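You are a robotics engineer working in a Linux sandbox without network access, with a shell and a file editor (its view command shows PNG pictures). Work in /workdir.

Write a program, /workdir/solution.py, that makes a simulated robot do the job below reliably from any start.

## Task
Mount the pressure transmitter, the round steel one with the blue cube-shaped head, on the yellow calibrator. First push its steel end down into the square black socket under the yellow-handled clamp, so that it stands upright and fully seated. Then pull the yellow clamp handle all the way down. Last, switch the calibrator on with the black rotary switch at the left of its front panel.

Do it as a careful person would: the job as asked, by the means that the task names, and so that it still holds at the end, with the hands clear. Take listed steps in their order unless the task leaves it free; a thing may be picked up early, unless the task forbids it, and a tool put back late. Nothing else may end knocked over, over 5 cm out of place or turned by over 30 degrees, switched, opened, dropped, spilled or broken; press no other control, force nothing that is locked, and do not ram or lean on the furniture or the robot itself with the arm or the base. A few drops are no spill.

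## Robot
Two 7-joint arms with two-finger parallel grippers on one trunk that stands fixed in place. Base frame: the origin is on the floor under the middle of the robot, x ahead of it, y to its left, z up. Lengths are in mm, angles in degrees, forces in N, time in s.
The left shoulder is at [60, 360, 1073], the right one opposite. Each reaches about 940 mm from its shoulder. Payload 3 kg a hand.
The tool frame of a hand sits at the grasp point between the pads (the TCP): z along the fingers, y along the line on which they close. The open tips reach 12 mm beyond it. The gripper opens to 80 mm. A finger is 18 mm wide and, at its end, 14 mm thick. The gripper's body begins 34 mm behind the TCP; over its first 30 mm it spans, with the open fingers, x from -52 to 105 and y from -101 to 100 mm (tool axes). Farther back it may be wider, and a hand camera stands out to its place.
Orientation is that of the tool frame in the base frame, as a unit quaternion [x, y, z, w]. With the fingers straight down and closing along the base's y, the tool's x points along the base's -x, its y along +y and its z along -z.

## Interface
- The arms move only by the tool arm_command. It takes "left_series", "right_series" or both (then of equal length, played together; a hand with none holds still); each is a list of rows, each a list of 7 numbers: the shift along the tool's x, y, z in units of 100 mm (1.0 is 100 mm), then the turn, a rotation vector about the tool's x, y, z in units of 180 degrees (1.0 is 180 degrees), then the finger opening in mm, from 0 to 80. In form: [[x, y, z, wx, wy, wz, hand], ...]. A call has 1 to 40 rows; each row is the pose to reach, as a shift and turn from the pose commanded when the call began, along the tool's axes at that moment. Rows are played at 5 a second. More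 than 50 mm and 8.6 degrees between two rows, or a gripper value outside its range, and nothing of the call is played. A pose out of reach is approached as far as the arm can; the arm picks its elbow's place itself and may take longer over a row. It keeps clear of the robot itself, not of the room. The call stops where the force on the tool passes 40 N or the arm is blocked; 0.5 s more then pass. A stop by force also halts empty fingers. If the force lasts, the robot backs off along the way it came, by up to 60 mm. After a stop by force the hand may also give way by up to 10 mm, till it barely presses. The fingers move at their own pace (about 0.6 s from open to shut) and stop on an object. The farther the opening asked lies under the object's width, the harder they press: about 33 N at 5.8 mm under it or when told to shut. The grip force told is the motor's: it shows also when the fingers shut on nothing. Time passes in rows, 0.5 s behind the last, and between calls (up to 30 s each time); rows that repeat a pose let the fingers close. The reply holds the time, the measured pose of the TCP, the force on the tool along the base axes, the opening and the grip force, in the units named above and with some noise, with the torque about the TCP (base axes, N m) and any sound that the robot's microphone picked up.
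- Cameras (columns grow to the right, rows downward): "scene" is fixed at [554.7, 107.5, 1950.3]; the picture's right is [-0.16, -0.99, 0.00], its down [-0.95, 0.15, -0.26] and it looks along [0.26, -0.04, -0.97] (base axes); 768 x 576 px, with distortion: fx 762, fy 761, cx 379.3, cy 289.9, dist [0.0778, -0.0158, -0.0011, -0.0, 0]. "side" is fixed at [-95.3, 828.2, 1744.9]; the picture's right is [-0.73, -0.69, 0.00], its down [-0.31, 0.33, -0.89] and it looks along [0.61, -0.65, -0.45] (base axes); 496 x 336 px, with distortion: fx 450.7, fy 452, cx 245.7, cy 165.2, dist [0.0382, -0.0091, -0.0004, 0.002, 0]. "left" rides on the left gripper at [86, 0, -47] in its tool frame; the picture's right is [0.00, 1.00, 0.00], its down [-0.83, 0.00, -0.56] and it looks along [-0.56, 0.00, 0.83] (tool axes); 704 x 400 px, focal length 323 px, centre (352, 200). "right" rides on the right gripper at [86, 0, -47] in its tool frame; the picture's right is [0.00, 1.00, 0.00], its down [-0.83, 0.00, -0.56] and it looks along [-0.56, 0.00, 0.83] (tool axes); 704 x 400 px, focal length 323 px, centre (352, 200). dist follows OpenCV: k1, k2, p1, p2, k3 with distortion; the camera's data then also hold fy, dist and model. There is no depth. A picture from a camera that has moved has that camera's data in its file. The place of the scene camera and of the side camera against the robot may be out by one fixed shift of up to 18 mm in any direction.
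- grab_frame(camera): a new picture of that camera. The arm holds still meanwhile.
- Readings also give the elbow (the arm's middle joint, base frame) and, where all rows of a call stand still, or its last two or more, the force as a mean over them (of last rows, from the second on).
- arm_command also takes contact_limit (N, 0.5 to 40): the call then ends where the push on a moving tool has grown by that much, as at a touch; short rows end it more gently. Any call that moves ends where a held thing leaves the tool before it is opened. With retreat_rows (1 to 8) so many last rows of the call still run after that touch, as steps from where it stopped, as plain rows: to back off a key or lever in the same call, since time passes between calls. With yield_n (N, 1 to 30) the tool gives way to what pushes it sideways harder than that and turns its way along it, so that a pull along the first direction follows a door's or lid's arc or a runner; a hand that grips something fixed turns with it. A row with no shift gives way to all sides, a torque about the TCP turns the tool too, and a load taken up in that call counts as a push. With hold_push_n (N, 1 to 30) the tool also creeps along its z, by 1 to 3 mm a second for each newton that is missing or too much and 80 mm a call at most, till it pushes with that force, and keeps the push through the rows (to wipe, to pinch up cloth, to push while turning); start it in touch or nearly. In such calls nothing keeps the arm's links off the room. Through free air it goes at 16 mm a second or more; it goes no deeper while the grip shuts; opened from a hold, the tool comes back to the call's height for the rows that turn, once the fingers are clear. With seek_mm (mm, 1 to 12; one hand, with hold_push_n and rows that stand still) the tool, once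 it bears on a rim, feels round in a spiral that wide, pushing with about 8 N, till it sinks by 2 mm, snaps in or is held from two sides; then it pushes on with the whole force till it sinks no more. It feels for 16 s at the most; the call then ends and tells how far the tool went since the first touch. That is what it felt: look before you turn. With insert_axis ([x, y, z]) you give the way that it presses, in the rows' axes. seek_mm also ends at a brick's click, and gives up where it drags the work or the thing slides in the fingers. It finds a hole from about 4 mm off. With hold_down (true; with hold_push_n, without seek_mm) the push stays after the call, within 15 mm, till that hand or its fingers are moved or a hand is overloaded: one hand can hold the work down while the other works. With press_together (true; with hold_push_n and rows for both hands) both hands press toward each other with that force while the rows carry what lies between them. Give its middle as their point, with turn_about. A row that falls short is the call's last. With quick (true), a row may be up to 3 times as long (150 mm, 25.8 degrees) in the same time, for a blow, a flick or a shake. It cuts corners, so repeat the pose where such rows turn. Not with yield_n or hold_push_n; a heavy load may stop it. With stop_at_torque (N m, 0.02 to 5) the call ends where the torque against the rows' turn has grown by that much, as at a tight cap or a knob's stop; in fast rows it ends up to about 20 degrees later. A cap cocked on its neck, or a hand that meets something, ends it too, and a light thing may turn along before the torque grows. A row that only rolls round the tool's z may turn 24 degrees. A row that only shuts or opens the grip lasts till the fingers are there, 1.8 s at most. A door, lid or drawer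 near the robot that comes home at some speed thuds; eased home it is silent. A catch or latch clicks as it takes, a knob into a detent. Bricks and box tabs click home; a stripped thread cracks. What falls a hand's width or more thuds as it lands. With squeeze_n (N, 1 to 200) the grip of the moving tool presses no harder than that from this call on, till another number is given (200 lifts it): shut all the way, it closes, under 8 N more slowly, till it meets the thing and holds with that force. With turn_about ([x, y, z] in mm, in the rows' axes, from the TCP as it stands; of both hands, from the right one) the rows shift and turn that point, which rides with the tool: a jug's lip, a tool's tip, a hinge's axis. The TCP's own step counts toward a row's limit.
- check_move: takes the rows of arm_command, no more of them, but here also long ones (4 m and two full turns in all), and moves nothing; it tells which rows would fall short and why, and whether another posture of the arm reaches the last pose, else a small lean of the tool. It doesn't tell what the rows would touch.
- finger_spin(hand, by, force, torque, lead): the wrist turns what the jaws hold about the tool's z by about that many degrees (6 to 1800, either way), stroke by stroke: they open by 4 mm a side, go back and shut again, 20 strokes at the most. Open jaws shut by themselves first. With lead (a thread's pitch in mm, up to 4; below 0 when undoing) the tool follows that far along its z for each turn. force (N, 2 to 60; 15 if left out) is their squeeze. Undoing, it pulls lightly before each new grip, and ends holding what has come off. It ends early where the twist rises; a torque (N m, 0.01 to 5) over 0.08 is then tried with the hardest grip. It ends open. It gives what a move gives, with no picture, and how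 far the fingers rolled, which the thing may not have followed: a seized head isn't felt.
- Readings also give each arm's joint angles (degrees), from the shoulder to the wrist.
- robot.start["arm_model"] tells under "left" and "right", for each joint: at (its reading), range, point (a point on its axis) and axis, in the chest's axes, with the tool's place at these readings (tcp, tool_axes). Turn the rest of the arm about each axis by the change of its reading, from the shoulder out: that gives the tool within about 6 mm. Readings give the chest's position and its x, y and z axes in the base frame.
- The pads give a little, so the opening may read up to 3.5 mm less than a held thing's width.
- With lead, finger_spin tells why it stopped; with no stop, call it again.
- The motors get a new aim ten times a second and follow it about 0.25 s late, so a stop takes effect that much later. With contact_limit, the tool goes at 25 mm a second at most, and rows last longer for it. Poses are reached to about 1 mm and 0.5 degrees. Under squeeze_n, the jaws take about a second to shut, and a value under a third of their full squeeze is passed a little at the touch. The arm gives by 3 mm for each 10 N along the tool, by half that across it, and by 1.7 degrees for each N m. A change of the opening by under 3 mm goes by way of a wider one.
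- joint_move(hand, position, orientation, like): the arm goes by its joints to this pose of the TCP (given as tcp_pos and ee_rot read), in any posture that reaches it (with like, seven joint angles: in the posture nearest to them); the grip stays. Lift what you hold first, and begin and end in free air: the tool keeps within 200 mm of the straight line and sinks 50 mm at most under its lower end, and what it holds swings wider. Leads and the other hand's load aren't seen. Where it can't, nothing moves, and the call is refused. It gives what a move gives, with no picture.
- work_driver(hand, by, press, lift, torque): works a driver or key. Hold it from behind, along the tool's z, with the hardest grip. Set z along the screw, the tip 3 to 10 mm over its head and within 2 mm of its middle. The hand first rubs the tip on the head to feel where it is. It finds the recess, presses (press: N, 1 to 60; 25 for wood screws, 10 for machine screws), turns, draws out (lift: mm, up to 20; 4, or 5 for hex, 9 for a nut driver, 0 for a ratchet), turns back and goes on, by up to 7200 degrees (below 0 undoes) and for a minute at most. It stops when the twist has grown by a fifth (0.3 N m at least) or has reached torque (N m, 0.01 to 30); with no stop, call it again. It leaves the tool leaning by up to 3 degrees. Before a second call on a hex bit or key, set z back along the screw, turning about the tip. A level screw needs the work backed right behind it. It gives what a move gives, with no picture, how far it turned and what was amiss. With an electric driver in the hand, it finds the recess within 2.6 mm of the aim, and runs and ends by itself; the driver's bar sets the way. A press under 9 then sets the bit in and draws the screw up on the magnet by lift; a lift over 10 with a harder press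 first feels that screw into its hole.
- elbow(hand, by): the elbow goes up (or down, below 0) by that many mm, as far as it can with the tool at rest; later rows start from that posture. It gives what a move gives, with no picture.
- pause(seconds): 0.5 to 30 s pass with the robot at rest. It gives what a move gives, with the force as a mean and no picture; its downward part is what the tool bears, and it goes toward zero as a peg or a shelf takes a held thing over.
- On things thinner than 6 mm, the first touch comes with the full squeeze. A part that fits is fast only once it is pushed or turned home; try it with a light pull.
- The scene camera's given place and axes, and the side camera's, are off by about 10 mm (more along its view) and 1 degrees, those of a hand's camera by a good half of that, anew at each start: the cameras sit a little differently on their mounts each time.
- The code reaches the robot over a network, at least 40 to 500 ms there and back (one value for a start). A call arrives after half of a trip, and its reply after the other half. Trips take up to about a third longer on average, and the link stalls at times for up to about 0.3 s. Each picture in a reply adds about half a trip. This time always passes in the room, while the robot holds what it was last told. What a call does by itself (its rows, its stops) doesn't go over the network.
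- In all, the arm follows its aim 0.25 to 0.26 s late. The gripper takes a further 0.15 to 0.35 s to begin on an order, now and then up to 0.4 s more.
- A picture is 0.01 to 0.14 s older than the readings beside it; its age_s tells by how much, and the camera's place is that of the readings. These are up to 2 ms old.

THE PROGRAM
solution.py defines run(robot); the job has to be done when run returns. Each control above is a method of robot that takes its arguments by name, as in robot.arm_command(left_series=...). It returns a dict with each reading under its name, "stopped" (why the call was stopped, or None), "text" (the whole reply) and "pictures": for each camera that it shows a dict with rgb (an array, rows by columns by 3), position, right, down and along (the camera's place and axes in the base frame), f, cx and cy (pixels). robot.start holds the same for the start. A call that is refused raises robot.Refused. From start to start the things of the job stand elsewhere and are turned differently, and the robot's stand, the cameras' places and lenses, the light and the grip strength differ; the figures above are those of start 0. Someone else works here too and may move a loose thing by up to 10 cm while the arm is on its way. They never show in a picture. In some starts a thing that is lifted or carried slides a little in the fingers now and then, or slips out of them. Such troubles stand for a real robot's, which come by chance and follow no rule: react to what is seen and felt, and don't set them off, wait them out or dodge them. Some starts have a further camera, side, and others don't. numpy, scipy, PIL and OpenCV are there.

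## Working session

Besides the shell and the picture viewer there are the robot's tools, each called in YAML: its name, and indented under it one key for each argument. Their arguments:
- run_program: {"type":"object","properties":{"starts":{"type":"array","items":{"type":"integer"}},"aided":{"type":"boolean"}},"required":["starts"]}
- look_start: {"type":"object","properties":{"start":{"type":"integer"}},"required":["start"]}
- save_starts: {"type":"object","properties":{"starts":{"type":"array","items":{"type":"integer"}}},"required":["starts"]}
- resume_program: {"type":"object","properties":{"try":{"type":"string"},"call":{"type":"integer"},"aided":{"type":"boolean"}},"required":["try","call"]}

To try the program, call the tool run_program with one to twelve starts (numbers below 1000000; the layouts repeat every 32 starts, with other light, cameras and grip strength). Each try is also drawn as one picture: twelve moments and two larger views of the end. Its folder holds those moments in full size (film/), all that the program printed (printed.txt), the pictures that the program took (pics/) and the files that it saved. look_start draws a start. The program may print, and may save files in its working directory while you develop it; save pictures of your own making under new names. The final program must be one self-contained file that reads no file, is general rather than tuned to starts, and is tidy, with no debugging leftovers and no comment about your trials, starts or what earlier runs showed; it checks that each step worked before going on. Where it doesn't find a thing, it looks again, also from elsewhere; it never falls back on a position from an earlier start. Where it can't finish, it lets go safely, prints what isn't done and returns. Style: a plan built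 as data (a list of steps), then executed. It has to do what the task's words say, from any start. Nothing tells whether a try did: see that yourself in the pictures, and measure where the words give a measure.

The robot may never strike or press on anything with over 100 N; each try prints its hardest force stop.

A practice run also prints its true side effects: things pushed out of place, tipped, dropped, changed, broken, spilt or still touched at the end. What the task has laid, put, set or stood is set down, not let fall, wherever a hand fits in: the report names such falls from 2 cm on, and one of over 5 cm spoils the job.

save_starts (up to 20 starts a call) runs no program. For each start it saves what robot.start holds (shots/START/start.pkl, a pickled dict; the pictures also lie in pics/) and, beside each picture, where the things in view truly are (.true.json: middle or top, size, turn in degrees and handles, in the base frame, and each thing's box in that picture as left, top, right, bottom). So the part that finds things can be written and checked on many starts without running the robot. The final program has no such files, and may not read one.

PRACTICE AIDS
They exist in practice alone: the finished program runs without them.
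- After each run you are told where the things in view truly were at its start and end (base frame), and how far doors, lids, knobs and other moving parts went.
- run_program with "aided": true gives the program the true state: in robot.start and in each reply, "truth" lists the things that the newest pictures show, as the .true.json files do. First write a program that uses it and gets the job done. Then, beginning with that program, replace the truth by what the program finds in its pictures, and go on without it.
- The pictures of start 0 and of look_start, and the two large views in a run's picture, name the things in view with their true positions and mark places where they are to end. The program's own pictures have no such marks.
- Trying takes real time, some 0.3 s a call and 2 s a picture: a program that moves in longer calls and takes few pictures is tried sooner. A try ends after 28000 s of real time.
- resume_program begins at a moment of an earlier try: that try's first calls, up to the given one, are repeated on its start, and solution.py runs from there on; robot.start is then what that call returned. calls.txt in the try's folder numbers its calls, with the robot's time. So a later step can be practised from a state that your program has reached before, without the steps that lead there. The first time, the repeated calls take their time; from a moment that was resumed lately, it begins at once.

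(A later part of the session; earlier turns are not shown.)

```bash
cd /workdir && sed -n 42,160p src/b_motion.py
```

```text
        self.cell, self.side = cell, side
        self.chain = Chain(cell.robot.start, side)
        self.aim = self.reported()      # the pose last commanded, base frame
        self.offset = np.zeros(3)       # where the tool is by its camera, less where it reads
        self.opening = 80
        self.load = None                # the transmitter's pose in the tool frame while it is held
        self.sounds = ""

    def read(self, name):
        return np.array(self.cell.reading[f"{self.side}_{name}"], float)

    def reported(self):
        return pose(Rotation.from_quat(self.read("ee_rot")).as_matrix(), self.read("tcp_pos"))

    def tool(self):
        return self.cell.to_rig(shifted(self.reported(), self.offset))

    def force(self):
        return self.read("ft_force") @ self.cell.rig[:3, :3]

    def width(self):
        return float(self.read("gripper_width"))

    def holds(self):
        return self.load is not None and self.width() > HEAD_WIDTH - 6

    def lowered_to(self, level):
        """The tool pose, straight down from here, at which the load reaches down to this level."""
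        return shifted(self.tool(), (level - lowest(self.tool() @ self.load)) * Z)

    # -- planning

    def bulk(self, joints):
        """Centres and radii of spheres around the arm and its hand, base frame."""
        around_hand = place(self.chain.forward(joints)[0], HAND_BULK[:, :3])
        return (np.concatenate([self.chain.links(joints), around_hand], 1),
                np.r_[Chain.LINK_RADII, HAND_BULK[:, 3]])

    def present_bulk(self):
        centres, radii = self.bulk(self.read("joint angles")[None])
        return centres[0], radii

    def link_gaps(self, joints, boxes):
        """Clearance of the links from the boxes, and of the whole arm from the rest of the robot."""
        other = next(arm for arm in self.cell.arms if arm is not self)
        centres, radii = self.bulk(joints)
        links = len(Chain.LINK_RADII)
        gaps = box_gaps(place(np.linalg.inv(self.cell.rig), centres[:, :links]), boxes) - radii[:links]
        theirs, their_radii = other.present_bulk()
        theirs, their_radii = np.r_[theirs, TRUNK[:, :3]], np.r_[their_radii, TRUNK[:, 3]]
        between = np.linalg.norm(centres[:, 3:, None] - theirs, axis=-1) - radii[3:, None] - their_radii
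        folded = np.linalg.norm(centres[:, links:, None] - centres[:, None, :6], axis=-1)
        folded -= radii[links:, None] + radii[:6]
        return np.min([gaps.min(1), between.min((1, 2)), folded.min((1, 2))], 0)

    def reaches(self, poses, boxes):
        """Which of the poses the arm reaches with something to spare."""
        if not len(poses):
            return np.zeros(0, bool)
        joints, index = self.chain.postures(self.cell.rig @ np.array(poses))
        good = (self.chain.slack(joints) > LEAST_SLACK) & (self.link_gaps(joints, boxes) > LEAST_GAP)
        return np.isin(np.arange(len(poses)), index[good])

    def best(self, strokes, boxes, from_here=False):
        """The stroke and the first posture with the most to spare all along the way, or None."""
        strokes = [stroke for stroke in strokes if stroke.gap >= LEAST_GAP]
        if not strokes:
            return None
        length = max(len(stroke.poses) for stroke in strokes)
        paths = self.cell.rig @ np.array([s.poses[np.minimum(np.arange(length), len(s.poses) - 1)] for s in strokes])
        here = np.tile(self.read("joint angles"), (len(paths), 1)), np.arange(len(paths))
        first, index = here if from_here else self.chain.postures(paths[:, 0])
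        joints, slack, room = first, np.full(len(index), 20.0), np.full(len(index), 40.0)
        for k in range(length):
            if not len(index):
                return None
            joints, reached = self.chain.solve(paths[index, k], joints, 4)
            slack = np.minimum(slack, self.chain.slack(joints))
            room = np.minimum(room, self.link_gaps(joints, boxes))
            good = reached & (slack > LEAST_SLACK) & (room > LEAST_GAP)
            first, index, joints, slack, room = (a[good] for a in (first, index, joints, slack, room))
        if not len(index):
            return None
        merit = np.array([min(stroke.gap, 20) - stroke.cost for stroke in strokes])
        distance = np.abs(first - self.read("joint angles")).sum(1)
        score = merit[index] + 0.6 * slack + 0.3 * room - 0.006 * distance
        k = np.argmax(score)
        return Choice(score[k], self, first[k], strokes[index[k]])

    def route(self, goal):
        """Postures that lead to the goal through free air, or None."""
        boxes, shape = self.cell.obstacles(), hand(self.opening)

        def steps(corners, size):
            counts = [int(np.ceil(np.max(np.abs(b - a) / size))) + 1 for a, b in zip(corners, corners[1:])]
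            return np.vstack([np.linspace(a, b, n)[1:] for a, b, n in zip(corners, corners[1:], counts)])

        def gap(joints):
            tools = self.cell.to_rig(self.chain.forward(joints)[0])
            return min(clearance(tools, shape, boxes).min(), self.link_gaps(joints, boxes).min() + 25)

        now = self.read("joint angles")
        ends = np.array([now, goal])
        wanted = min(gap(ends) - 4, 40)
        random = np.random.default_rng(0)
        lifted = self.chain.forward(ends)[0]
        detours = []
        for lift in ((-40, 0, 40), (-90, 0, 60), (-60, 0, 160), (-170, 0, 120), (-150, 0, 300)):
            raised = np.array([shifted(tool, self.cell.rig[:3, :3] @ lift) for tool in lifted])
            a, b = self.chain.solve(raised, ends, 20)[0]
            detours += [[a], [b], [(a + b) / 2], [a, b]]
            detours += [[a, np.clip((a + b) / 2 + noise, self.chain.low + 10, self.chain.high - 10), b]
                        for noise in random.normal(0, 25, (8, 7))]
        best, widest = None, min(gap(now[None]) - 2, LEAST_GAP)
        for vias in [[]] + sorted(detours, key=len):
            found = gap(steps([now, *vias, goal], JOINT_STEP / 10))
            if found > widest:
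                best, widest = steps([now, *vias, goal], JOINT_STEP), found
                if found >= wanted:
```

```bash
cd /workdir && cat src/e_job.py
```

```text
# ---------------------------------------------------------------- the job

REST_POSTURES = [np.array([swing, -35, 0, 105, 0, 105, 0], float) for swing in (-15, 0, -35, 15)]
LOOKOUT_HEIGHT = BENCH_HEIGHT + 540
RIG_MIDDLE = np.array([10.0, 20, 40])
SEARCHES = [((-90, 20, 40), 55), ((-90, -110, 40), 75), ((-60, 150, 40), 75), ((-60, -250, 40), 60),
            ((-120, 300, 40), 60), ((60, -130, 40), 45), ((60, 150, 40), 45)]    # target, elevation
VIEWPOINTS = [(-20, 30, 300), (15, 30, 300), (-40, 45, 380), (35, 45, 380)]     # swing, elevation, distance
CLAMPED, SWITCHED_ON = LEVER_SWING - 4, 20


class Job:
    def __init__(self, robot):
        self.robot = robot
        self.cell = Cell(robot)
        self.eyes = Eyes(self.cell)
        self.arm = None         # the arm at work

    # -- arms and viewpoints

    def other_arm(self):
        return next(arm for arm in self.cell.arms if arm is not self.arm)

    def rest(self, arm):
        """Put an arm out of the way."""
        for posture in REST_POSTURES:
            if arm.route(posture) is not None:
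                return arm.travel(posture)
        raise Trouble(f"the {arm.side} arm has no free way back")

    def look_at(self, target, swing, elevation=55, distance=400):
        """Take a picture of the target with the working hand, from about its shoulder's side."""
        way = target - place(np.linalg.inv(self.cell.rig), self.arm.chain.shoulder)
        heading = np.clip(np.degrees(np.arctan2(way[1], way[0])), -40, 20) + swing
        boxes = self.cell.obstacles()
        choice = self.arm.best(look_strokes(target, heading, elevation, distance, boxes), boxes)
        if choice is not None:
            self.arm.begin(choice, 80)
        return self.eyes.look(self.arm)

    def views_of(self, target):
        """Pictures from where the hand is, and then from one viewpoint after the other."""
        yield self.eyes.look(self.arm)
        for viewpoint in VIEWPOINTS:
            yield self.look_at(target, *viewpoint)

    def measure(self, gauge, target):
        """The first answer that the gauge gives from pictures of the target."""
        for answer in map(gauge, self.views_of(target)):
            if answer is not None:
                return answer
        raise Trouble("no picture shows whether it worked")

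    def employ(self, arm):
        """Put this arm to work and the other at rest, and match its camera to the rig."""
        self.arm = arm
        self.rest(self.other_arm())
        for swing in (25, -25):
            self.look_at(RIG_MIDDLE, swing)

    def choose(self, strokes, **obstacles):
        """The best of strokes(arm, boxes); the arm at work is kept unless the other does clearly better."""
        def best(arm):
            boxes = self.cell.obstacles(**obstacles)
            return arm.best(strokes(arm, boxes), boxes, from_here=arm.load is not None)

        choice = best(self.arm)
        if self.arm.load is None and (choice is None or choice.score < 24):
            self.rest(self.arm)
            rival = best(self.other_arm())
            if rival and (choice is None or rival.score > choice.score + 5):
                self.employ(rival.arm)
                return best(rival.arm)
        return choice

    # -- the calibrator

    def first_views(self):
        """Pictures from every camera: as things stand, then with the hands moved apart and raised."""
        cameras = [camera for camera in CAMERAS[::-1] if camera in self.robot.start["pictures"]]
        yield self.eyes.grab("scene")
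        for shift, heading in itertools.product((0, 120), (0, 35, -35)):
            for arm, side in zip(self.cell.arms, (1, -1)):
                spot = arm.chain.shoulder + (330, side * shift, 0)
                tool = pose(attitude(heading, 10), (*spot[:2], LOOKOUT_HEIGHT))
                arm.send(polyline([arm.aim, tool])[1:])
            yield from map(self.eyes.grab, cameras)

    def find_calibrator(self):
        if not any(map(self.eyes.find_rig, self.first_views())):
            raise Trouble("no picture shows the calibrator")
        self.employ(min(self.cell.arms, key=lambda arm: np.linalg.norm(arm.chain.shoulder - self.cell.rig[:3, 3])))

    def knows_calibrator(self):
        return self.eyes.is_sure()

    # -- the transmitter

    def survey(self):
        """Find the transmitter, look at it more closely and map the loose things around it."""
        for target, elevation in SEARCHES:
            self.rest(self.arm)
            views = self.eyes.overviews() + [self.look_at(target, swing, elevation) for swing in (25, -25)]
            if self.eyes.find_things(views):
                target = place(self.cell.transmitter, CENTRE)
                views += [self.look_at(target, swing, 65, 330) for swing in (-45, 45)]
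                if self.eyes.find_things(views):
                    self.cell.clutter = self.eyes.clutter(views)
                    return
        raise Trouble("no picture shows the transmitter")

    def plan_transfer(self):
        """A way to the socket, or else to a place on the bench from which there is a better one."""
        def direct(arm, boxes):
            starts = [start for start in grasps(arm, boxes) if start[2][2, 3] > HEAD_BOTTOM - 10]
            return transfer_strokes(arm, starts, SEATS, boxes)

        def indirect(arm, boxes):
            starts = grasps(arm, boxes)
            return direct(arm, boxes) + [stroke for goals in rests
                                         for stroke in transfer_strokes(arm, starts, goals, boxes)]

        choice = self.choose(direct, transmitter=False)
        if choice is None or choice.score < 10:
            frame, boxes = self.cell.transmitter, self.cell.obstacles(transmitter=False)
            rests = [[goal for goal in stopovers(self.cell.arms, boxes, lean) if apart(goal[1], frame)[0] > 25]
                     for lean in ((0, 90) if tilt(frame) > 30 else (0,))]
            choice = self.choose(indirect, transmitter=False) or self.choose(indirect, transmitter=False, tight=4)
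        if choice is None:
            self.cell.transmitter = None
            raise Trouble("no hand has a way with the transmitter")
        return choice

    def mount(self):
        if self.cell.transmitter is None:
            self.survey()
            if self.is_seated():
                return
        choice = self.plan_transfer()
        self.pick_up(choice)
        self.deliver(choice.stroke.detail)

    def pick_up(self, choice):
        """Close in on the transmitter, looking at each stage whether it is still there, and grasp it."""
        arm, planned, grip = self.arm, self.cell.transmitter, choice.stroke.detail.grip
        grasp, middle = backed(choice.stroke.poses[0], -APPROACH), grip[2, 3] * Z
        arm.begin(choice, GRASP_OPENING)
        for distance in (35, 0):
            seen = self.cell.transmitter = self.eyes.follow(self.eyes.look(arm), self.cell.transmitter)
            shift = None if seen is None else place(seen, middle) - place(planned, middle)
            if seen is None or np.linalg.norm(shift) > 7 or apart(seen, planned)[1] > 15:
                raise Trouble("the transmitter is no longer as it was")
            target = backed(shifted(grasp, shift), distance)
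            touched = not arm.go(target, mm=5, contact_limit=5)
            if apart(arm.tool(), target)[0] > 4:
                raise Trouble("the hand did not get to the transmitter")
        if not touched:
            arm.settle(target, 1.5)
        arm.grip(0)
        if not HEAD_WIDTH - 4 < arm.width() < (38 if grip[2, 3] > HEAD_BOTTOM else 44):
            self.let_go()
            self.cell.transmitter = None
            raise Trouble("the fingers did not get a good hold of the transmitter")
        arm.load = np.linalg.inv(grip)

    def check_load(self):
        """See how the transmitter sits in the hand now; if that is unclear, look again from higher up."""
        arm = self.arm
        for _ in range(3):
            view = self.eyes.look(arm)
            if not arm.holds():
                raise Trouble("the transmitter has slipped out of the fingers")
            seen = self.eyes.held(view, arm.tool(), self.cell.transmitter)
            if seen is not None:
                self.cell.transmitter, arm.load = seen, np.linalg.inv(arm.tool()) @ seen
                return
            arm.go(shifted(arm.tool(), 12 * Z), mm=5)
        raise Trouble("no picture shows how the transmitter sits in the hand")

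    def deliver(self, transfer):
        """Carry the transmitter to its goal and set it down there, following how it shifts in the hand."""
        arm, way, tries = self.arm, list(transfer.carry), 0
        while tries < 10:
            over, free = hovering(transfer.goal), True
            error = np.linalg.inv(over) @ self.cell.transmitter
            allowed = (1 if transfer.goal[2, 3] == SEAT else 4) + 0.3 * tries
            tries += not way
            if way:
                free = arm.go(way.pop(0), contact_limit=6)
            elif np.linalg.norm(error[:3, 3]) > allowed or tilt(error) > allowed:
                free = arm.go(over @ np.linalg.inv(arm.load), mm=5, dwell=2, contact_limit=5)
            elif self.lower(transfer.goal):
                return self.release(transfer.goal)
            if not free and arm.holds():
                arm.go(shifted(arm.tool(), 12 * Z), mm=5)
            self.check_load()
            distance, angle = apart(np.linalg.inv(arm.load), transfer.grip)
            if not free or distance > 5 or angle > 6:
                transfer, tries = self.plan_transfer().stroke.detail, tries + 1
                way = list(transfer.carry)
        raise Trouble("the transmitter could not be set in its place")

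    def lower(self, goal):
        """Push the transmitter down onto the goal; False, and lifted again, if it stayed above it."""
        arm, start, level = self.arm, self.arm.tool(), lowest(goal)
        socket = goal[2, 3] == SEAT
        if not arm.go(arm.lowered_to(level + 8), mm=3, contact_limit=4) and arm.holds() and socket:
            arm.send([arm.aim] * 2, hold_push_n=10, seek_mm=5, insert_axis=(-arm.tool()[2, :3]).tolist())
        if arm.holds():
            arm.go(arm.lowered_to(level - 8), mm=2, contact_limit=10 if socket else 4)
        self.check_load()
        if lowest(self.cell.transmitter) < level + (4 if socket else 7):
            return True
        arm.go(start, mm=5)
        return False

    def release(self, goal):
        arm, left = self.arm, self.cell.transmitter
        arm.load = None
        arm.grip(GRASP_OPENING)
        arm.move(backed(arm.tool(), APPROACH), mm=15)
        self.cell.transmitter = self.eyes.follow(self.eyes.look(arm), left if tilt(goal) > 1 else stood_up(left))

    def is_seated(self):
        frame = self.cell.transmitter
        return frame is not None and tilt(frame) < 4 and np.all(np.abs(frame[:3, 3] - SEAT * Z) < (8, 4, 4))

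    # -- the clamp

    def pull_clamp(self):
        start = self.cell.lever_angle
        choice = self.choose(lambda arm, boxes: clamp_strokes(start, boxes), lever=False)
        if choice is None:
            raise Trouble("no hand reaches the clamp's handle")
        arm, grasp = self.arm, choice.stroke.detail
        arm.begin(choice, HANDLE_OPENING)
        self.eyes.look(arm)
        arm.move(cage(grasp, start), mm=5, contact_limit=6)
        arm.grip(CAGE_OPENING)
        slowly_from = max(LEVER_SWING - 6, start)
        if arm.go(*[cage(grasp, angle) for angle in np.linspace(start, slowly_from, 28)], dwell=2):
            arm.go(*[cage(grasp, angle) for angle in np.linspace(slowly_from, LEVER_SWING + 6, 36)], contact_limit=10)
        arm.grip(HANDLE_OPENING)
        arm.move(backed(arm.tool(), 90), mm=15)

    def is_clamped(self):
        self.cell.lever_angle = max(self.measure(self.eyes.lever_angle, PIVOT - 70 * X), 0)
        return self.cell.lever_angle > CLAMPED

    # -- the switch

    def switch_on(self):
        choice = self.choose(lambda arm, boxes: switch_strokes(boxes))
        if choice is None:
            raise Trouble("no hand reaches the switch")
        arm = self.arm
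        (far, near), push, out = choice.stroke.detail
        arm.begin(choice, 80)
        self.eyes.look(arm)
        arm.move(near, mm=15)
        self.eyes.look(arm)
        arm.settle(near)
        arm.move(push[0], mm=5, contact_limit=6)
        arm.settle(push[0])
        arm.sounds = ""
        for nudge in polyline(push, 1.2)[1:]:
            if not arm.go(nudge) or "click" in arm.sounds or np.linalg.norm(arm.force()) > 16:
                break
        arm.move(shifted(arm.tool(), 1.5 * Y), shifted(arm.tool(), 1.5 * Y - (SWITCH_OVERLAP + 8) * X), mm=4)
        arm.move(out, far, mm=12)

    def is_on(self):
        return self.measure(self.eyes.switch_angle, SWITCH) > SWITCHED_ON

    # -- the end

    def step_back(self):
        self.look_at(RIG_MIDDLE + 50 * Z, *VIEWPOINTS[0])

    def all_holds(self):
        seat = self.cell.transmitter
        self.cell.transmitter = self.measure(lambda view: self.eyes.follow(view, seat), seat[:3, 3] + 60 * Z)
        return self.is_seated() and self.is_clamped() and self.is_on()

    def withdraw(self):
        self.rest(self.arm)

    def hands_clear(self):
        boxes = self.cell.obstacles()
        return all(clearance([arm.tool()], hand(arm.opening), boxes)[0] > 50 for arm in self.cell.arms)

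    def let_go(self):
        """After a mishap: set what the hand holds down on the free bench, open the hand and draw it back."""
        arm = self.arm
        if arm is None or self.cell.rig is None:
            return
        if arm.holds():
            raised = hovering(arm.tool(), arm.load)
            way = free_spots(self.cell.obstacles(transmitter=False))[0] - place(raised @ arm.load, CENTRE)
            arm.go(raised, shifted(raised, way * (1, 1, 0)), contact_limit=6)
            arm.go(arm.lowered_to(-20), mm=3, contact_limit=5)
        if arm.load is not None:
            arm.load = self.cell.transmitter = None
        arm.grip(max(arm.opening, HANDLE_OPENING))
        arm.retreat()


Step = namedtuple("Step", "name act check tries")

PLAN = [
    Step("find the calibrator", Job.find_calibrator, Job.knows_calibrator, 3),
    Step("seat the transmitter in the socket", Job.mount, Job.is_seated, 14),
    Step("pull the clamp handle down", Job.pull_clamp, Job.is_clamped, 3),
    Step("switch the calibrator on", Job.switch_on, Job.is_on, 4),
    Step("see that everything holds", Job.step_back, Job.all_holds, 2),
    Step("take the hands away", Job.withdraw, Job.hands_clear, 2),
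]


def carry_out(job, step):
    """Try a step till its check passes; False if it never does."""
    for _ in range(step.tries):
        try:
            step.act(job)
            if step.check(job):
                return True
        except Trouble as trouble:
            print(f"{step.name}: {trouble}")
            with contextlib.suppress(Trouble):
                job.let_go()
    return False


def run(robot):
    job = Job(robot)
    for number, step in enumerate(PLAN):
        if not carry_out(job, step):
            print("Not done:", "; ".join(left.name for left in PLAN[number:]))
            return
    print("Done: the transmitter is seated and clamped, and the calibrator is on.")
```

```bash
cd /workdir && cat src/d_eyes.py
```

```text
# ---------------------------------------------------------------- finding things

CAMERAS = ("left", "right", "scene", "side")
RIG_DOUBT, HAND_CAMERA_DOUBT, FIXED_CAMERA_DOUBT = (20, 20, 2, 0.02, 0.02, 3), (5, 0.4), (13, 0.7)
DRIFT = np.r_[0.2, 0.2, 0.2, 0, 0, 0.03, np.repeat([(0.1, 0.03)] * 4, 3)]
CASE_TOP = np.array([230.0, 0, 150])
RIG_PATTERN = [     # points, what they look like, weight
    (lattice((160, 195, 270, 305), (-90, -45, 0, 45, 90), (150,)), YELLOW, 1.0),
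    (np.r_[lattice((110, 350), (-80, 0, 80), (150,)), lattice((170, 290), (-140, 140), (150,))], YELLOW, -0.5),
    (np.r_[lattice((-28, 28), (-15, 15), (32,)), lattice((-15, 15), (-24, 24), (32,))], BLACK, 1.5),
    (lattice((-42, 0, 45), (-40, 40), (12,)), BLACK, -0.7),
    (np.r_[lattice((-70,), (-30, 30), (0,)), lattice((-30, 20), (-75, 75), (0,))], BLACK, -0.7),
]
STANDING_DOUBT, FALLEN_DOUBT, HELD_DOUBT = (5, 5, 1, 0.2, 0.2, 8), (4, 4, 4, 6, 6, 10), (4, 1.5, 4, 1.5, 5, 5)
LOGGER_DOUBT = (6, 6, 0.5, 0.2, 0.2, 10)
ROLLS = np.array([pose(turn(Z, roll)) for roll in range(0, 360, 15)])
QUARTERS = ROLLS[::6]
LIKELY, CERTAIN = 0.5, 0.72


def blobs(mask, least):
    """Centre pixels and areas of a mask's patches, the largest first."""
    cleaned = cv2.morphologyEx(np.uint8(mask > 0.5), cv2.MORPH_OPEN, np.ones((3, 3)))
    _, _, stats, centres = cv2.connectedComponentsWithStats(cleaned)
    areas = stats[:, cv2.CC_STAT_AREA]
    return [(centres[k], areas[k]) for k in 1 + np.argsort(-areas[1:]) if areas[k] >= least]


def at_height(view, camera, pixel, height):
    """Where a pixel's ray from this camera pose meets a level, and how far off that is."""
    ray = camera[:3, :3] @ view.rays(pixel[None])[0]
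    distance = (height - camera[2, 3]) / (ray[2] or 1e-9)
    return camera[:3, 3] + distance * ray, distance


def rig_guesses(view):
    """Rough poses of the rig in the base frame, from its yellow case and black socket."""
    smooth = [cv2.GaussianBlur(mask, (0, 0), 2) for mask in view.masks]
    turned = np.array([pose(turn(Z, yaw)) @ pose(position=-CASE_TOP) for yaw in range(0, 360, 4)])
    shifts = lattice(range(-100, 101, 10), range(-100, 101, 10), (0,))
    guesses = []
    for pixel, _ in blobs(view.masks[YELLOW], 300)[:3]:
        top, distance = at_height(view, view.given, pixel, BENCH_HEIGHT + CASE_TOP[2])
        if 0 < distance < 2500:
            frames = np.repeat(turned, len(shifts), 0)
            frames[:, :3, 3] += top + np.tile(shifts, (len(turned), 1))
            seen = np.linalg.inv(view.given) @ frames
            scores = sum(weight * view.spot(seen, points, smooth[colour]) for points, colour, weight in RIG_PATTERN)
            for _ in range(3):
                best = np.argmax(scores)
                guesses.append((scores[best], frames[best]))
                scores[np.linalg.norm(frames[:, :3, 3] - frames[best, :3, 3], axis=1) < 35] = -9
    return [frame for score, frame in sorted(guesses, key=lambda guess: -guess[0])[:4] if score > 0.4]


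def resting_poses(middle):
    """The ways in which the transmitter can stand, lean or lie with the middle of its head at this point."""
    frames = np.array([pose(turn(Z, yaw) @ turn(Y, lean) @ turn(Z, roll), middle) @ pose(position=-HEAD_MIDDLE)
                       for lean in range(0, 136, 15) for yaw in range(0, 360, 15) for roll in range(0, 360, 90)])
    ground = lowest(frames)
    unrest = np.abs(ground - RIM / 2)
    return frames[unrest < max(RIM / 2 + 12, unrest.min() + 1)]


def stood_up(frame):
    """The nearest pose in which the transmitter stands on the bench, in the socket or on its rim."""
    level = min((0, SEAT, RIM), key=lambda height: abs(frame[2, 3] - height))
    return pose(turn(Z, heading_of(frame)), (*place(frame, HEAD_MIDDLE)[:2], level))


class Eyes:
    """Keeps the estimates of the rig's pose and of each camera's mounting error, and finds things."""

    def __init__(self, cell):
        self.cell = cell
        self.anchor = self.state = self.cover = None

    # -- pictures

    def view(self, camera, reply):
        if camera in CAMERAS[:2]:
            return View(camera, reply["pictures"][camera], opening=self.cell.reading[f"{camera}_gripper_width"])
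        return View(camera, reply["pictures"][camera], arms=[arm.present_bulk() for arm in self.cell.arms])

    def grab(self, camera):
        return self.view(camera, self.cell.robot.grab_frame(camera=camera))

    def look(self, arm):
        """A new picture from a hand, which also corrects the estimates."""
        view = self.grab(arm.side)
        arm.offset = (view.given @ np.linalg.inv(CAMERA))[:3, 3] - arm.reported()[:3, 3]
        if arm.load is not None:
            self.cell.transmitter = arm.tool() @ arm.load
        self.register(view)
        return view

    def overviews(self):
        """A new picture from the camera overhead, if the rig can be made out in it."""
        view = self.grab("scene")
        return [view] if self.register(view) else []

    def bodies(self, view, state=None, transmitter=True):
        """The rig, then the fingers if it is a hand's picture, then the other known things."""
        state = self.state if state is None else state
        error = state[6:].reshape(-1, 6)[CAMERAS.index(view.camera)]
        correction = np.linalg.inv(nudged(np.eye(4), error))
        rig = correction @ np.linalg.inv(view.given) @ nudged(self.anchor, state[:6])
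        bodies = [Body(rig, RIG_SOLIDS)]
        if view.fingers:
            bodies.append(Body(correction @ np.linalg.inv(CAMERA), view.fingers))
        elif self.cell.rig is not None:
            bodies.append(Body(correction @ np.linalg.inv(view.given), view.arms))
        bodies.append(Body(rig @ lever_at(self.cell.lever_angle), LEVER_SOLIDS))
        if self.cell.logger is not None:
            bodies.append(Body(rig @ self.cell.logger, LOGGER_SOLIDS))
        if transmitter and self.cell.transmitter is not None:
            bodies.append(Body(rig @ self.cell.transmitter, TRANSMITTER_SOLIDS))
        return bodies

    # -- the rig

    def match(self, view, k=0):
        """Fit the estimates to the outline of the view's k-th body."""
        def shown(state):
            bodies = self.bodies(view, state)
            return [(view, bodies.pop(k), bodies)]

        return fit(self.state, self.cover, shown)

    def adopt(self, found):
        self.state, self.cover = found.state, found.cover
        self.cell.rig = nudged(self.anchor, self.state[:6])

    def register(self, view):
        """Correct the estimates by the fingers' outline and then the rig's; False if that was not found."""
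        self.cover = self.cover + np.diag(DRIFT ** 2)
        for k in (1, 0) if view.fingers else (0,):
            found = self.match(view, k)
            if found.share > 0.55:
                self.adopt(found)
        return found.share > 0.55

    def is_sure(self):
        return self.cell.rig is not None and np.trace(self.cover[:3, :3]) < 3 ** 2

    def find_rig(self, view):
        """Start the estimates afresh from this picture; False if it does not show the calibrator."""
        doubt = np.r_[RIG_DOUBT, np.repeat([HAND_CAMERA_DOUBT] * 2 + [FIXED_CAMERA_DOUBT] * 2, 3)]
        self.state, self.cover = np.zeros(len(doubt)), np.diag(doubt ** 2)
        tried = []
        for self.anchor in rig_guesses(view):
            found = self.match(view)
            if found.share > 0.55 and found.count > (150 if view.fingers else 50):
                tried.append((found.share * found.count, self.anchor, found))
        if tried:
            _, self.anchor, found = max(tried, key=lambda entry: entry[0])
            self.adopt(found)
        return bool(tried)

    # -- the loose things

    def free_range(self, view, rays):
        """How far along each ray a new blue thing would show; against the logger it would not show at all."""
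        bodies = self.bodies(view, transmitter=False)
        free = view.shows(view.project(1000 * rays))
        if self.cell.logger is not None:
            free &= np.isinf(first_hits(rays, [Body(bodies[-1].frame, LOGGER_HALO)]))
        return np.where(free, first_hits(rays, bodies), 0)

    def blue_places(self, views, spread):
        """Places over the bench that look blue from all sides about so far around, the bluest first."""
        step = 5
        axes = [*map(np.arange, *WORK_AREA, (step, step)), np.arange(0, 135, step)]
        voxels = lattice(*axes)
        seen = [place(self.bodies(view)[0].frame, voxels) for view in views]
        some = np.any([view.sample(view.masks[BLUE], view.project(points)) > 0.5
                       for view, points in zip(views, seen)], 0)
        some[some] = box_gaps(voxels[some], FIXTURES) > 0
        total = count = 0
        for view, points in zip(views, seen):
            blue, black = (view.sample(mask, view.project(points[some])) for mask in view.masks[[BLUE, BLACK]])
            shown = self.free_range(view, unit(points[some])) > np.linalg.norm(points[some], axis=1)
            total, count = total + shown * (blue - 0.5 * (1 - blue) * (1 - black)), count + shown
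        votes = np.zeros(len(voxels))
        votes[some] = np.maximum(total / np.maximum(count, 2), 0)
        votes = ndimage.gaussian_filter(votes.reshape([*map(len, axes)]), np.divide(spread, step), mode="constant")
        votes = votes.ravel()
        while votes.max() > 0.06:
            middle = voxels[np.argmax(votes)]
            votes[np.linalg.norm(voxels - middle, axis=1) < 28] = 0
            yield middle

    def refine(self, views, guess, doubt, axes=np.eye(3), solids=TRANSMITTER_SOLIDS):
        """Fit a thing's outline; the doubt is along and about these axes, through its head."""
        about = pose(axes, place(guess, HEAD_MIDDLE))
        scenes = [(view, self.bodies(view, transmitter=False)) for view in views]

        def frame(state):
            return nudged(about, state) @ np.linalg.inv(about) @ guess

        def shown(state):
            return [(view, Body(bodies[0].frame @ frame(state), solids), bodies) for view, bodies in scenes]

        found = fit(np.zeros(6), np.diag(np.square(doubt, dtype=float)), shown)
        return frame(found.state), found.share

    def find_logger(self, views):
        """The pose of the blue logger, or None."""
        for middle in itertools.islice(self.blue_places(views, (7, 9, 18)), 2):
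            fits = [self.refine(views, pose(turn(Z, yaw), middle * (1, 1, 0)), LOGGER_DOUBT, solids=LOGGER_SOLIDS)
                    for yaw in range(0, 180, 45)]
            frame, share = max(fits, key=lambda found: found[1])
            if share > 0.55:
                return frame
        return None

    def likeness(self, views, frames):
        """How well poses that share the place of the head explain the pictures' colours; 1 is perfect."""
        total, weight = np.zeros(len(frames)), 0
        disc = lattice(range(-90, 91, 3), range(-90, 91, 3))
        disc = disc[np.hypot(*disc.T) < 91]
        for view in views:
            seen = self.bodies(view)[0].frame @ frames
            middle = place(seen[0], HEAD_MIDDLE)
            across = unit(np.cross(middle, Y))
            points = middle + disc @ [across, np.cross(across, unit(middle))]
            pixels, rays = view.project(points), unit(points)
            limit = self.free_range(view, rays)
            entries = ray_entries(Body(seen, TRANSMITTER_CORE), rays)
            part = np.where(entries.min(0) < limit, entries.argmin(0), 3)
            blue, black, bench = (view.sample(mask, pixels) for mask in (*view.masks[[BLUE, BLACK]], view.bench))
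            around = (np.hypot(*disc.T) < 36) & (limit > np.linalg.norm(middle))
            evidence = np.array([2 * blue - 1, 4 * black - 2, 0.1 - 0.25 * bench - blue, -blue * around])
            total += np.maximum(evidence[part, np.arange(len(disc))].sum(1) / 150, -0.2)
            weight += around[np.hypot(*disc.T) < 20].mean()
        return total / max(weight, 0.6)

    def at_rest(self, views, guess):
        """The transmitter's pose near the guess, exactly upright if it stands, and how well that fits."""
        frame = guess
        if tilt(guess) > 1:
            frame, share = self.refine(views, guess, FALLEN_DOUBT, guess[:3, :3])
        if tilt(frame) < 5:
            frame, share = self.refine(views, stood_up(frame), STANDING_DOUBT)
        return frame, max((share + self.likeness(views, frame @ QUARTERS).max()) / 2, share - 0.15)

    def follow(self, view, guess):
        """The pose of the transmitter if it rests near the guess, else None; one picture tells depth least well."""
        away = unit((guess - self.cell.to_rig(view.given))[:3, 3] * (1, 1, 0))
        fits = [self.at_rest([view], shifted(guess, depth * away)) for depth in (0, -18, 18, -36, 36)]
        frame, merit = max(fits, key=lambda found: found[1] + 0.05 * (found is fits[0]))
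        return frame if merit > LIKELY else None

    def held(self, view, tool, guess):
        """The pose of the transmitter between the fingers, where it can swing and slide down, or None."""
        across = tool[:3, 1]
        forward = unit(np.cross(across, guess[:3, 2]))
        axes = np.c_[forward, across, np.cross(forward, across)]
        head = pose(position=place(guess, HEAD_MIDDLE))
        fits = []
        for swing, drop in lattice((0, -12, 12), (0, 7, 14, 21)):
            slid = shifted(head @ pose(turn(across, swing)) @ np.linalg.inv(head) @ guess, -drop * Z)
            fits.append(self.refine([view], slid, HELD_DOUBT, axes))
            if fits[-1][1] > CERTAIN:
                break
        frame, share = max(fits, key=lambda found: found[1])
        return frame if share > LIKELY else None

    def guesses(self, views):
        """Rough poses of the transmitter at each blue place: upright first, then the likeliest others."""
        for middle in itertools.islice(self.blue_places(views, (9, 9, 11)), 5):
            frames = resting_poses(middle)
            scores = self.likeness(views, frames)
            leads = [stood_up(frames[0])] if frames[0, 2, 2] > 0.99 else []
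            while len(leads) < 4 and scores.max() > 0.1:
                leads.append(frames[np.argmax(scores)])
                scores[frames[:, :3, 2] @ leads[-1][:3, 2] > 0.92] = 0
            for rolled in (lead @ ROLLS for lead in leads):
                yield rolled[np.argmax(self.likeness(views, rolled))]

    def search(self, views):
        """The transmitter's pose, wherever on the bench it stands, leans or lies, or None."""
        best, best_merit = None, LIKELY
        for guess in self.guesses(views):
            frame, merit = self.at_rest(views, guess)
            if merit > best_merit:
                best, best_merit = frame, merit
            if merit > CERTAIN:
                break
        return None if best is None else best @ QUARTERS[np.argmax(self.likeness(views, best @ QUARTERS))]

    def find_things(self, views):
        """Look for the blue logger and then for the transmitter; False if that is not found."""
        self.cell.logger = self.cell.transmitter = None
        self.cell.logger = self.find_logger(views)
        self.cell.transmitter = self.search(views)
        return self.cell.transmitter is not None

    def clutter(self, views):
        """Boxes around whatever stands loose on the bench: what no picture shows to be empty."""
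        step, levels = 8, np.arange(4, 100, 10)
        axes = [np.arange(low + 14, high, step) for low, high in zip(*WORK_AREA)]
        shape = len(axes[0]), len(axes[1]), len(levels)
        voxels = lattice(*axes, levels)
        empty, seen = np.zeros(len(voxels), bool), np.zeros(len(voxels), int)
        for view in views:
            bodies = self.bodies(view)
            points = place(bodies[0].frame, voxels)
            pixels = view.project(points)
            clear = view.shows(pixels) & ~empty
            clear[clear] = np.isinf(first_hits(unit(points[clear]), bodies))
            bare = cv2.morphologyEx(view.bench, cv2.MORPH_CLOSE, np.ones((3, 3)))
            empty[clear] = view.sample(bare, pixels[clear]) > 0.9
            seen += clear
        heights = 10 * np.cumprod(~empty.reshape(shape), 2).sum(2)
        ground = voxels.reshape(*shape, 3)[:, :, 0]
        known = self.cell.obstacles(lever=False, clutter=False)[1:] + [LEADS]
        loose = (heights >= 20) & (seen.reshape(shape)[..., :2].max(2) >= 2) & (box_gaps(ground, known) > 12)
        boxes = []
        for tall, share in ((loose, 25), (loose & (heights > 60), 80)):
            labels, count = ndimage.label(ndimage.binary_opening(tall, np.ones((2, 2))))
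            for patch in (labels == k for k in range(1, count + 1)):
                low, high = padded((ground[patch].min(0), ground[patch].max(0)), step / 2)
                boxes.append(((*low[:2], 0), (*high[:2], max(np.percentile(heights[patch], share), 60))))
        return boxes

    # -- the clamp and the switch

    def dial(self, view, frames, stripe, beside, image):
        """For each frame of the rig, how far a stripe in plain sight outshines both of its sides."""
        rig, *others = self.bodies(view)
        frames = rig.frame @ frames
        middles = place(frames, stripe.mean(0, keepdims=True))[:, 0]
        sides = np.maximum(*[view.spot(frames, stripe + sign * beside, image) for sign in (1, -1)])
        in_sight = view.shows(view.project(middles)) & ~hidden(middles, others[:1])
        return (view.spot(frames, stripe, image) - sides) * in_sight

    def lever_angle(self, view):
        """How far the clamp's handle is pulled down, or None if the picture does not show it."""
        angles = np.arange(-2, LEVER_SWING + 8, 0.5)
        stripe = HANDLE + lattice(range(-28, 29, 4)) * HANDLE_AXIS
        stripe = np.r_[stripe - 6 * X, stripe + 6 * X]
        scores = self.dial(view, np.array([lever_at(angle) for angle in angles]), stripe, 22 * X, view.masks[YELLOW])
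        return float(np.median(angles[scores > scores.max() - 0.1])) if scores.max() > 0.75 else None

    def switch_angle(self, view):
        """How far the switch's white mark leans to the right, or None if the picture does not show it."""
        trials = lattice(range(-45, 46, 5), range(-2, 3), range(-2, 3))
        frames = np.array([pose(turn(X, angle), (SWITCH_FACE, SWITCH[1] + y, SWITCH[2] + z)) for angle, y, z in trials])
        scores = self.dial(view, frames, lattice((0,), (0,), range(3, 11)), 3 * Y, view.light)
        return trials[np.argmax(scores), 0] if scores.max() > 0.2 else None
```

```bash
cd /workdir && rm -f inject.json && python -c "import build" && cat show.py && cat src/c_sight.py
```

```text
import sys,glob,re
# show.py RUN[:start] ... : the mounting part of the logs, briefly
full='-a' in sys.argv
for a in sys.argv[1:]:
  if a[0]=='-': continue
  n,_,st=a.partition(':')
  for d in sorted(glob.glob(f'/workdir/runs/{n}_start{st or "*"}')):
    print('#####',d.split('/')[-1])
    for l in open(d+'/printed.txt'):
        l=re.sub(r' M \[[^]]*\]| q \[[^]]*\]|np.float64|the force on the tool changed by as much.*| \[\]$','',l.rstrip());l=re.sub(r' +',' ',l).replace('[ ','[')
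        if 'choose pull_clamp' in l and not full: break
        if 'register True' in l or l.startswith('---') or ('-b' in sys.argv and re.match(r'[lr] ',l) and 'stopped' not in l and 'heard' not in l): continue
        print(l[:330])


# ---------------------------------------------------------------- how things look

Body = namedtuple("Body", "frame solids")              # solids and their pose in a camera's frame
Marks = namedtuple("Marks", "points pixels normals colours blur")
Fit = namedtuple("Fit", "state cover share count")     # share: how much of the outline was found

BLACK, YELLOW, BLUE, STEEL, HIDING = range(5)


class Solid:
    """The convex hull of some corners, padded by a radius."""

    def __init__(self, corners, radius, colour):
        self.corners, self.radius, self.colour = np.array(corners, float), radius, colour
        outer = (self.corners[:, None] + radius * lattice(*[(-1, 1)] * 3)).reshape(-1, 3)
        self.planes = np.unique(ConvexHull(outer).equations.round(4), axis=0)


def block(low, high, radius=0, colour=HIDING):
    return Solid(lattice(*zip(*padded((low, high), -radius))), radius, colour)


def prism(a, b, radius, sides, colour, first=0):
    """A prism about the line from a to b, which runs along x or along z."""
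    ring = [turn(unit(np.subtract(b, a)), first + 360 * k / sides) @ Y * radius for k in range(sides)]
    return Solid(np.r_[np.add(a, ring), np.add(b, ring)], 0, colour)


def mirrored(*solids, spread=0):
    return [Solid((solid.corners + spread / 2 * Y) * [1, side, 1], solid.radius, solid.colour)
            for solid in solids for side in (1, -1)]


RIG_SOLIDS = [
    block((-32.1, -28.3, 12.9), (-25, 28.3, 32), 1.1, BLACK),            # walls of the socket
    block((25, -28.3, 12.9), (32.1, 28.3, 32), 1.1, BLACK),
    *mirrored(block((-32.1, 21, 12.9), (32.1, 28.3, 32), 1.1, BLACK),
              block((136.3, 105.4, 1.6), (164, 115, 155.4), 4.5, BLACK),  # corner guards
              block((296, 105.4, 1.6), (322, 115, 155.4), 4.5, BLACK),
              block((57, 13, 12), (83, 28, 166))),                       # posts
    block((138.4, -54.9, 91.9), (139.4, 54.9, 121.4), 0, BLACK),         # frame of the display
    Solid([(230.4, -45, 185.8), (230.4, 45, 185.8)], 5.5, BLACK),           # carrying handle
    prism((117, -68, 50.7), (139, -68, 50.7), 12.5, 12, BLACK),          # pressure dial
    prism((134, 75, 45), (139, 75, 45), 12.8, 12, BLACK),                # base of the switch
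    block((143, -108.8, 11), (319, 108.8, 150.3), 4, YELLOW),            # case
    block((140, -105, 0), (143, 105, 150)),                              # front panel
    block((116, 62, 29), (130, 88, 61)),                                 # bar of the switch
    block((55, -38, 120), (85, 38, 168)),                                # bolts of the clamp
]
LEVER_SOLIDS = [Solid([(70.7, 0, 300), (80, 0, 360)], 10.2, YELLOW), *[block(*box) for box in LEVER]]
FINGER_SOLIDS = [block((-9.5, 2, -4.6), (9.6, 9.1, 9.6), 0, BLACK), block((-9.5, -0.5, -4.6), (9.6, 2, 9.6)),
                 block((-9, 9.5, -5), (9, 14.5, 9.6)), block((-10.5, 9.5, -40), (10.5, 24, -5))]
HEAD_MIDDLE = np.array([0, 0, 81.0])
TRANSMITTER_SOLIDS = [
    block((-14.9, -14.9, 66), (14.9, 14.9, 96.3), 3.5, BLUE),
    prism((15, 0, 81), (21, 0, 81), 7, 8, HIDING),                       # cable gland
    prism((0, 0, 23), (0, 0, 55), 17.6, 16, STEEL),                      # label
    prism((0, 0, 55), (0, 0, 64), 17.4, 16, STEEL),
    prism((0, 0, 16), (0, 0, 23), 17.4, 16, STEEL),
    prism((0, 0, 0), (0, 0, 14), 21.1, 6, STEEL, 30),                    # hexagonal foot
]
TRANSMITTER_CORE = [*TRANSMITTER_SOLIDS[:2], prism((0, 0, 0), (0, 0, 64), 17.5, 8, STEEL)]
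LOGGER_SOLIDS, LOGGER_HALO = [block(*LOGGER, 5, BLUE)], [block(*padded(LOGGER, 2))]


def ray_entries(body, rays):
    """How far each ray of the camera goes till it meets each solid, or inf; also for stacked frames."""
    inverse = np.linalg.inv(body.frame)
    ways = np.float32(inverse[..., :3, :3] @ rays.T)
    entries = []
    for solid in body.solids:
        rates = np.float32(solid.planes[:, :3]) @ ways + 1e-9
        crossings = np.float32(-solid.planes @ inverse[..., 3:]) / rates
        enter, leave = np.where(rates < 0, crossings, 0).max(-2), np.where(rates > 0, crossings, np.inf).min(-2)
        entries.append(np.where(enter < leave, enter, np.inf))
    return np.array(entries)


def first_hits(rays, bodies):
    return np.min([ray_entries(body, rays).min(0) for body in bodies], 0)


def hidden(points, bodies):
    """Which points of the camera's frame lie behind one of the bodies."""
    return first_hits(unit(points), bodies) < np.linalg.norm(points, axis=1) - 3


def ramp(values, low, high):
    return np.clip((values - low) / (high - low), 0, 1)


# ---------------------------------------------------------------- pictures

class View:
    """One picture, free of distortion, and the camera's pose as it was given (base frame)."""

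    def __init__(self, camera, picture, opening=None, arms=()):
        self.camera = camera
        self.fingers = None if opening is None else mirrored(*FINGER_SOLIDS, spread=opening)
        self.arms = [Solid([centre], 0.85 * radius, HIDING) for bulk in arms for centre, radius in zip(*bulk)]
        self.given = pose(np.array([picture[axis] for axis in ("right", "down", "along")]).T, picture["position"])
        self.focal = np.array([picture["f"], picture.get("fy", picture["f"])])
        self.centre = np.array([picture["cx"], picture["cy"]]) - 0.5
        rgb = np.asarray(picture["rgb"], np.float32)
        self.size = np.array(rgb.shape[1::-1])
        if picture.get("dist") is not None:
            matrix = np.c_[np.r_[np.diag(self.focal), [[0, 0]]], [*self.centre, 1]]
            maps = cv2.initUndistortRectifyMap(matrix, np.array(picture["dist"], float), None, matrix,
                                               rgb.shape[1::-1], cv2.CV_32FC1)
            rgb = cv2.remap(rgb, *maps, cv2.INTER_LINEAR, borderMode=cv2.BORDER_REPLICATE)
        self.classify(cv2.GaussianBlur(rgb / np.percentile(rgb, 70), (0, 0), 0.6))

    def classify(self, rgb):
        """Masks of the colours, judged against the bench's pale blue, and shades that step at their edges."""
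        red, green, blue = cv2.split(rgb)
        light = self.light = (red + green + blue) / 3
        coolness, blueness = (blue - red) / (blue + red + 0.1), (blue - green) / (blue + green + 0.2)
        pale = (coolness > 0.05) & (coolness < 0.24) & (green > 1.09 * red) & (light > 0.65)
        usual = [np.median(image[pale]) for image in (coolness, blueness)] if pale.mean() > 0.04 else (0.12, 0.03)
        coolness, blueness = coolness - usual[0], blueness - usual[1]
        deep_blue = ramp(blueness, 0.04, 0.075) * ramp(coolness, 0, 0.05)
        self.bench = np.float32((coolness > -0.055) & (light > 0.33) & (deep_blue < 0.5))
        self.masks = np.array([ramp(rgb.max(2), 0.72, 0.5), ramp(coolness, -0.25, -0.37), deep_blue, 1 - deep_blue])
        self.shades = np.array([-light, red - blue, 2 * blue - green - red, light + 2 * (red - blue)])

    def project(self, points):
        return self.centre + self.focal * points[..., :2] / np.maximum(points[..., 2:], 1)

    def rays(self, pixels):
        return unit(np.c_[(pixels - self.centre) / self.focal, np.ones(len(pixels))])

    def shows(self, pixels, margin=0):
        return ((pixels >= margin) & (pixels <= self.size - 1 - margin)).all(-1)

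    def sample(self, image, pixels):
        return ndimage.map_coordinates(image, [pixels[..., 1], pixels[..., 0]], order=1, mode="nearest")

    def spot(self, frames, points, image):
        """For each frame, the mean of an image over those of its points that are in the picture."""
        pixels = self.project(place(frames, points))
        shown = self.shows(pixels)
        return (self.sample(image, pixels) * shown).sum(-1) / np.maximum(shown.sum(-1), len(points) / 2)

    def outline(self, body, others):
        """Marks along those parts of a body's outline that nothing hides."""
        found = [np.zeros((0, 7))]
        for owner, solid in enumerate(body.solids):
            corners = place(body.frame, solid.corners)
            if solid.colour == HIDING or corners[:, 2].min() < 15:
                continue
            hull = corners[cv2.convexHull(np.float32(self.project(corners)), returnPoints=False)[:, 0]]
            ends = np.roll(hull, -1, 0)
            counts = np.minimum(np.linalg.norm(self.project(hull) - self.project(ends), axis=1) / 5 + 0.4, 25)
            for a, b, outward, count in zip(hull, ends, unit(np.cross(ends, hull) + 1e-9), counts.astype(int)):
                points = a + (np.arange(count)[:, None] + 0.7) / (count + 0.4) * (b - a) + solid.radius * outward
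                found.append(np.hstack([points, np.tile([*outward, owner], (count, 1))]))
        points, outward, owners = np.split(np.concatenate(found), [3, 6], axis=1)
        colours = np.array([solid.colour for solid in body.solids])
        own = colours[owners[:, 0].astype(int)]
        beside = points + outward * (0.3 + 1.5 * points[:, 2:] / self.focal[0])
        entries = ray_entries(body, unit(beside))
        merging = np.isfinite(entries) & (colours[:, None] == own) & (own != STEEL)
        covered = (entries < np.linalg.norm(beside, axis=1) - 3) | merging
        covered &= np.arange(len(colours))[:, None] != owners.T
        pixels = self.project(points)
        good = self.shows(pixels, 4) & ~covered.any(0) & ~hidden(beside, others)
        return Marks(place(np.linalg.inv(body.frame), points[good]), pixels[good],
                     unit(outward[good, :2] / self.focal), own[good],
                     np.hypot(0.6, 0.4 * self.focal[0] / points[good, 2]))

    def edges(self, marks, offsets):
        """How strongly the picture shows each mark's kind of edge at these offsets along its normal."""
        strengths = np.zeros((len(marks.pixels), len(offsets)))
        for colour in set(marks.colours):
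            own = marks.colours == colour
            normals = marks.normals[own, None]
            line = marks.pixels[own, None] + offsets[:, None] * normals
            step = self.sample(self.shades[colour], line - normals) - self.sample(self.shades[colour], line + normals)
            inside = self.sample(self.masks[colour], line - 2 * normals)
            strengths[own] = (np.abs(step) if colour == STEEL else np.maximum(step, 0)) * inside
        return strengths


def nearest_edges(strengths, offsets):
    """For each row, where its best peak near the middle lies, and how far that can be trusted."""
    before, here, after = strengths[:, :-2], strengths[:, 1:-1], strengths[:, 2:]
    merit = np.where((here > before) & (here >= after), here * np.exp(-(offsets[1:-1] / 2.5) ** 2), 0)
    at = np.arange(len(merit)), merit.argmax(1)
    shift = (after - before)[at] / np.maximum(2 * (2 * here - before - after)[at], 1e-6)
    return offsets[1:-1][at[1]] + np.clip(shift, -1, 1) * (offsets[1] - offsets[0]), ramp(merit[at], 0.05, 0.2)


def best_draw(strengths, slopes, start):
    """Search a normal spread of states for the one that puts most marks on edges."""
    random = np.random.default_rng(0)
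    table, middle = ramp(strengths, 0.06, 0.25), strengths.shape[1] // 2
    axes = np.linalg.svd(slopes, full_matrices=False)[2][:9]
    centre, root = axes @ start, np.eye(len(axes))
    origin, slopes = slopes @ start, slopes @ axes.T
    for _ in range(9):
        blur = max(0.4 * np.median(np.linalg.norm(slopes @ root, axis=1)), 0.7)
        smooth = ndimage.gaussian_filter1d(table, blur, axis=1, mode="constant") * (1 + blur / 2)
        draws = centre + 1.2 * random.normal(size=(1200, len(axes))) @ root.T
        columns = np.clip(np.rint(draws @ slopes.T - origin) + middle, 0, 2 * middle).astype(int)
        scores = np.minimum(smooth, 1)[np.arange(len(table)), columns].sum(1) - 0.6 * (draws ** 2).sum(1)
        elite = draws[np.argsort(-scores)[:60]]
        centre, root = elite.mean(0), np.linalg.cholesky(np.cov(elite.T) + 1e-6 * np.eye(len(axes)))
    return centre @ axes


def fit(mean, cover, shown):
    """Correct a normally spread guess till outlines fall on the edges in the pictures.

    shown(state) lists what is to be seen, as (view, body, the other bodies).
    """
    root = np.linalg.cholesky(cover)
    draw = np.zeros(len(mean))
    for searching in (True, True, False, False, False):
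        state = mean + root @ draw
        sights = [(view, view.outline(body, others)) for view, body, others in shown(state)]
        blur = np.concatenate([marks.blur for _, marks in sights])
        if len(blur) < 6:
            return Fit(mean, cover, 0, 0)

        def moved(change):
            return np.concatenate([(view.project(place(body.frame, marks.points)) - marks.pixels) * marks.normals
                                   for (view, marks), (_, body, _) in zip(sights, shown(state + change))]).sum(1)

        slopes = np.array([moved(column / 100) for column in root.T]).T * 100
        reach = int(np.clip(3.5 * np.linalg.norm(slopes, axis=1).max(), 5, 70))
        offsets = np.arange(-reach, reach + 1) if searching else np.arange(-4, 4.1, 0.5)
        strengths = np.concatenate([view.edges(marks, offsets) for view, marks in sights])
        if searching:
            draw = best_draw(strengths, slopes, draw)
            continue
        misses, trust = nearest_edges(strengths, offsets)
        for _ in range(3):
            agreement = trust / (1 + (misses / (1.5 * blur)) ** 2) ** 2
            weighted = slopes.T * agreement / (2 * blur) ** 2
            information = np.eye(len(mean)) + weighted @ slopes
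            step = np.linalg.solve(information, weighted @ misses - draw)
            draw, misses = draw + step, misses - slopes @ step
    share = np.mean((trust > 0.3) & (np.abs(misses) < 1.5 * blur))
    return Fit(mean + root @ draw, root @ np.linalg.solve(information, root.T), share, len(blur))


def nudged(frame, change):
    """The frame shifted and turned in its own axes (mm and degrees)."""
    return frame @ pose(turn(change[3:], 1), change[:3])
```

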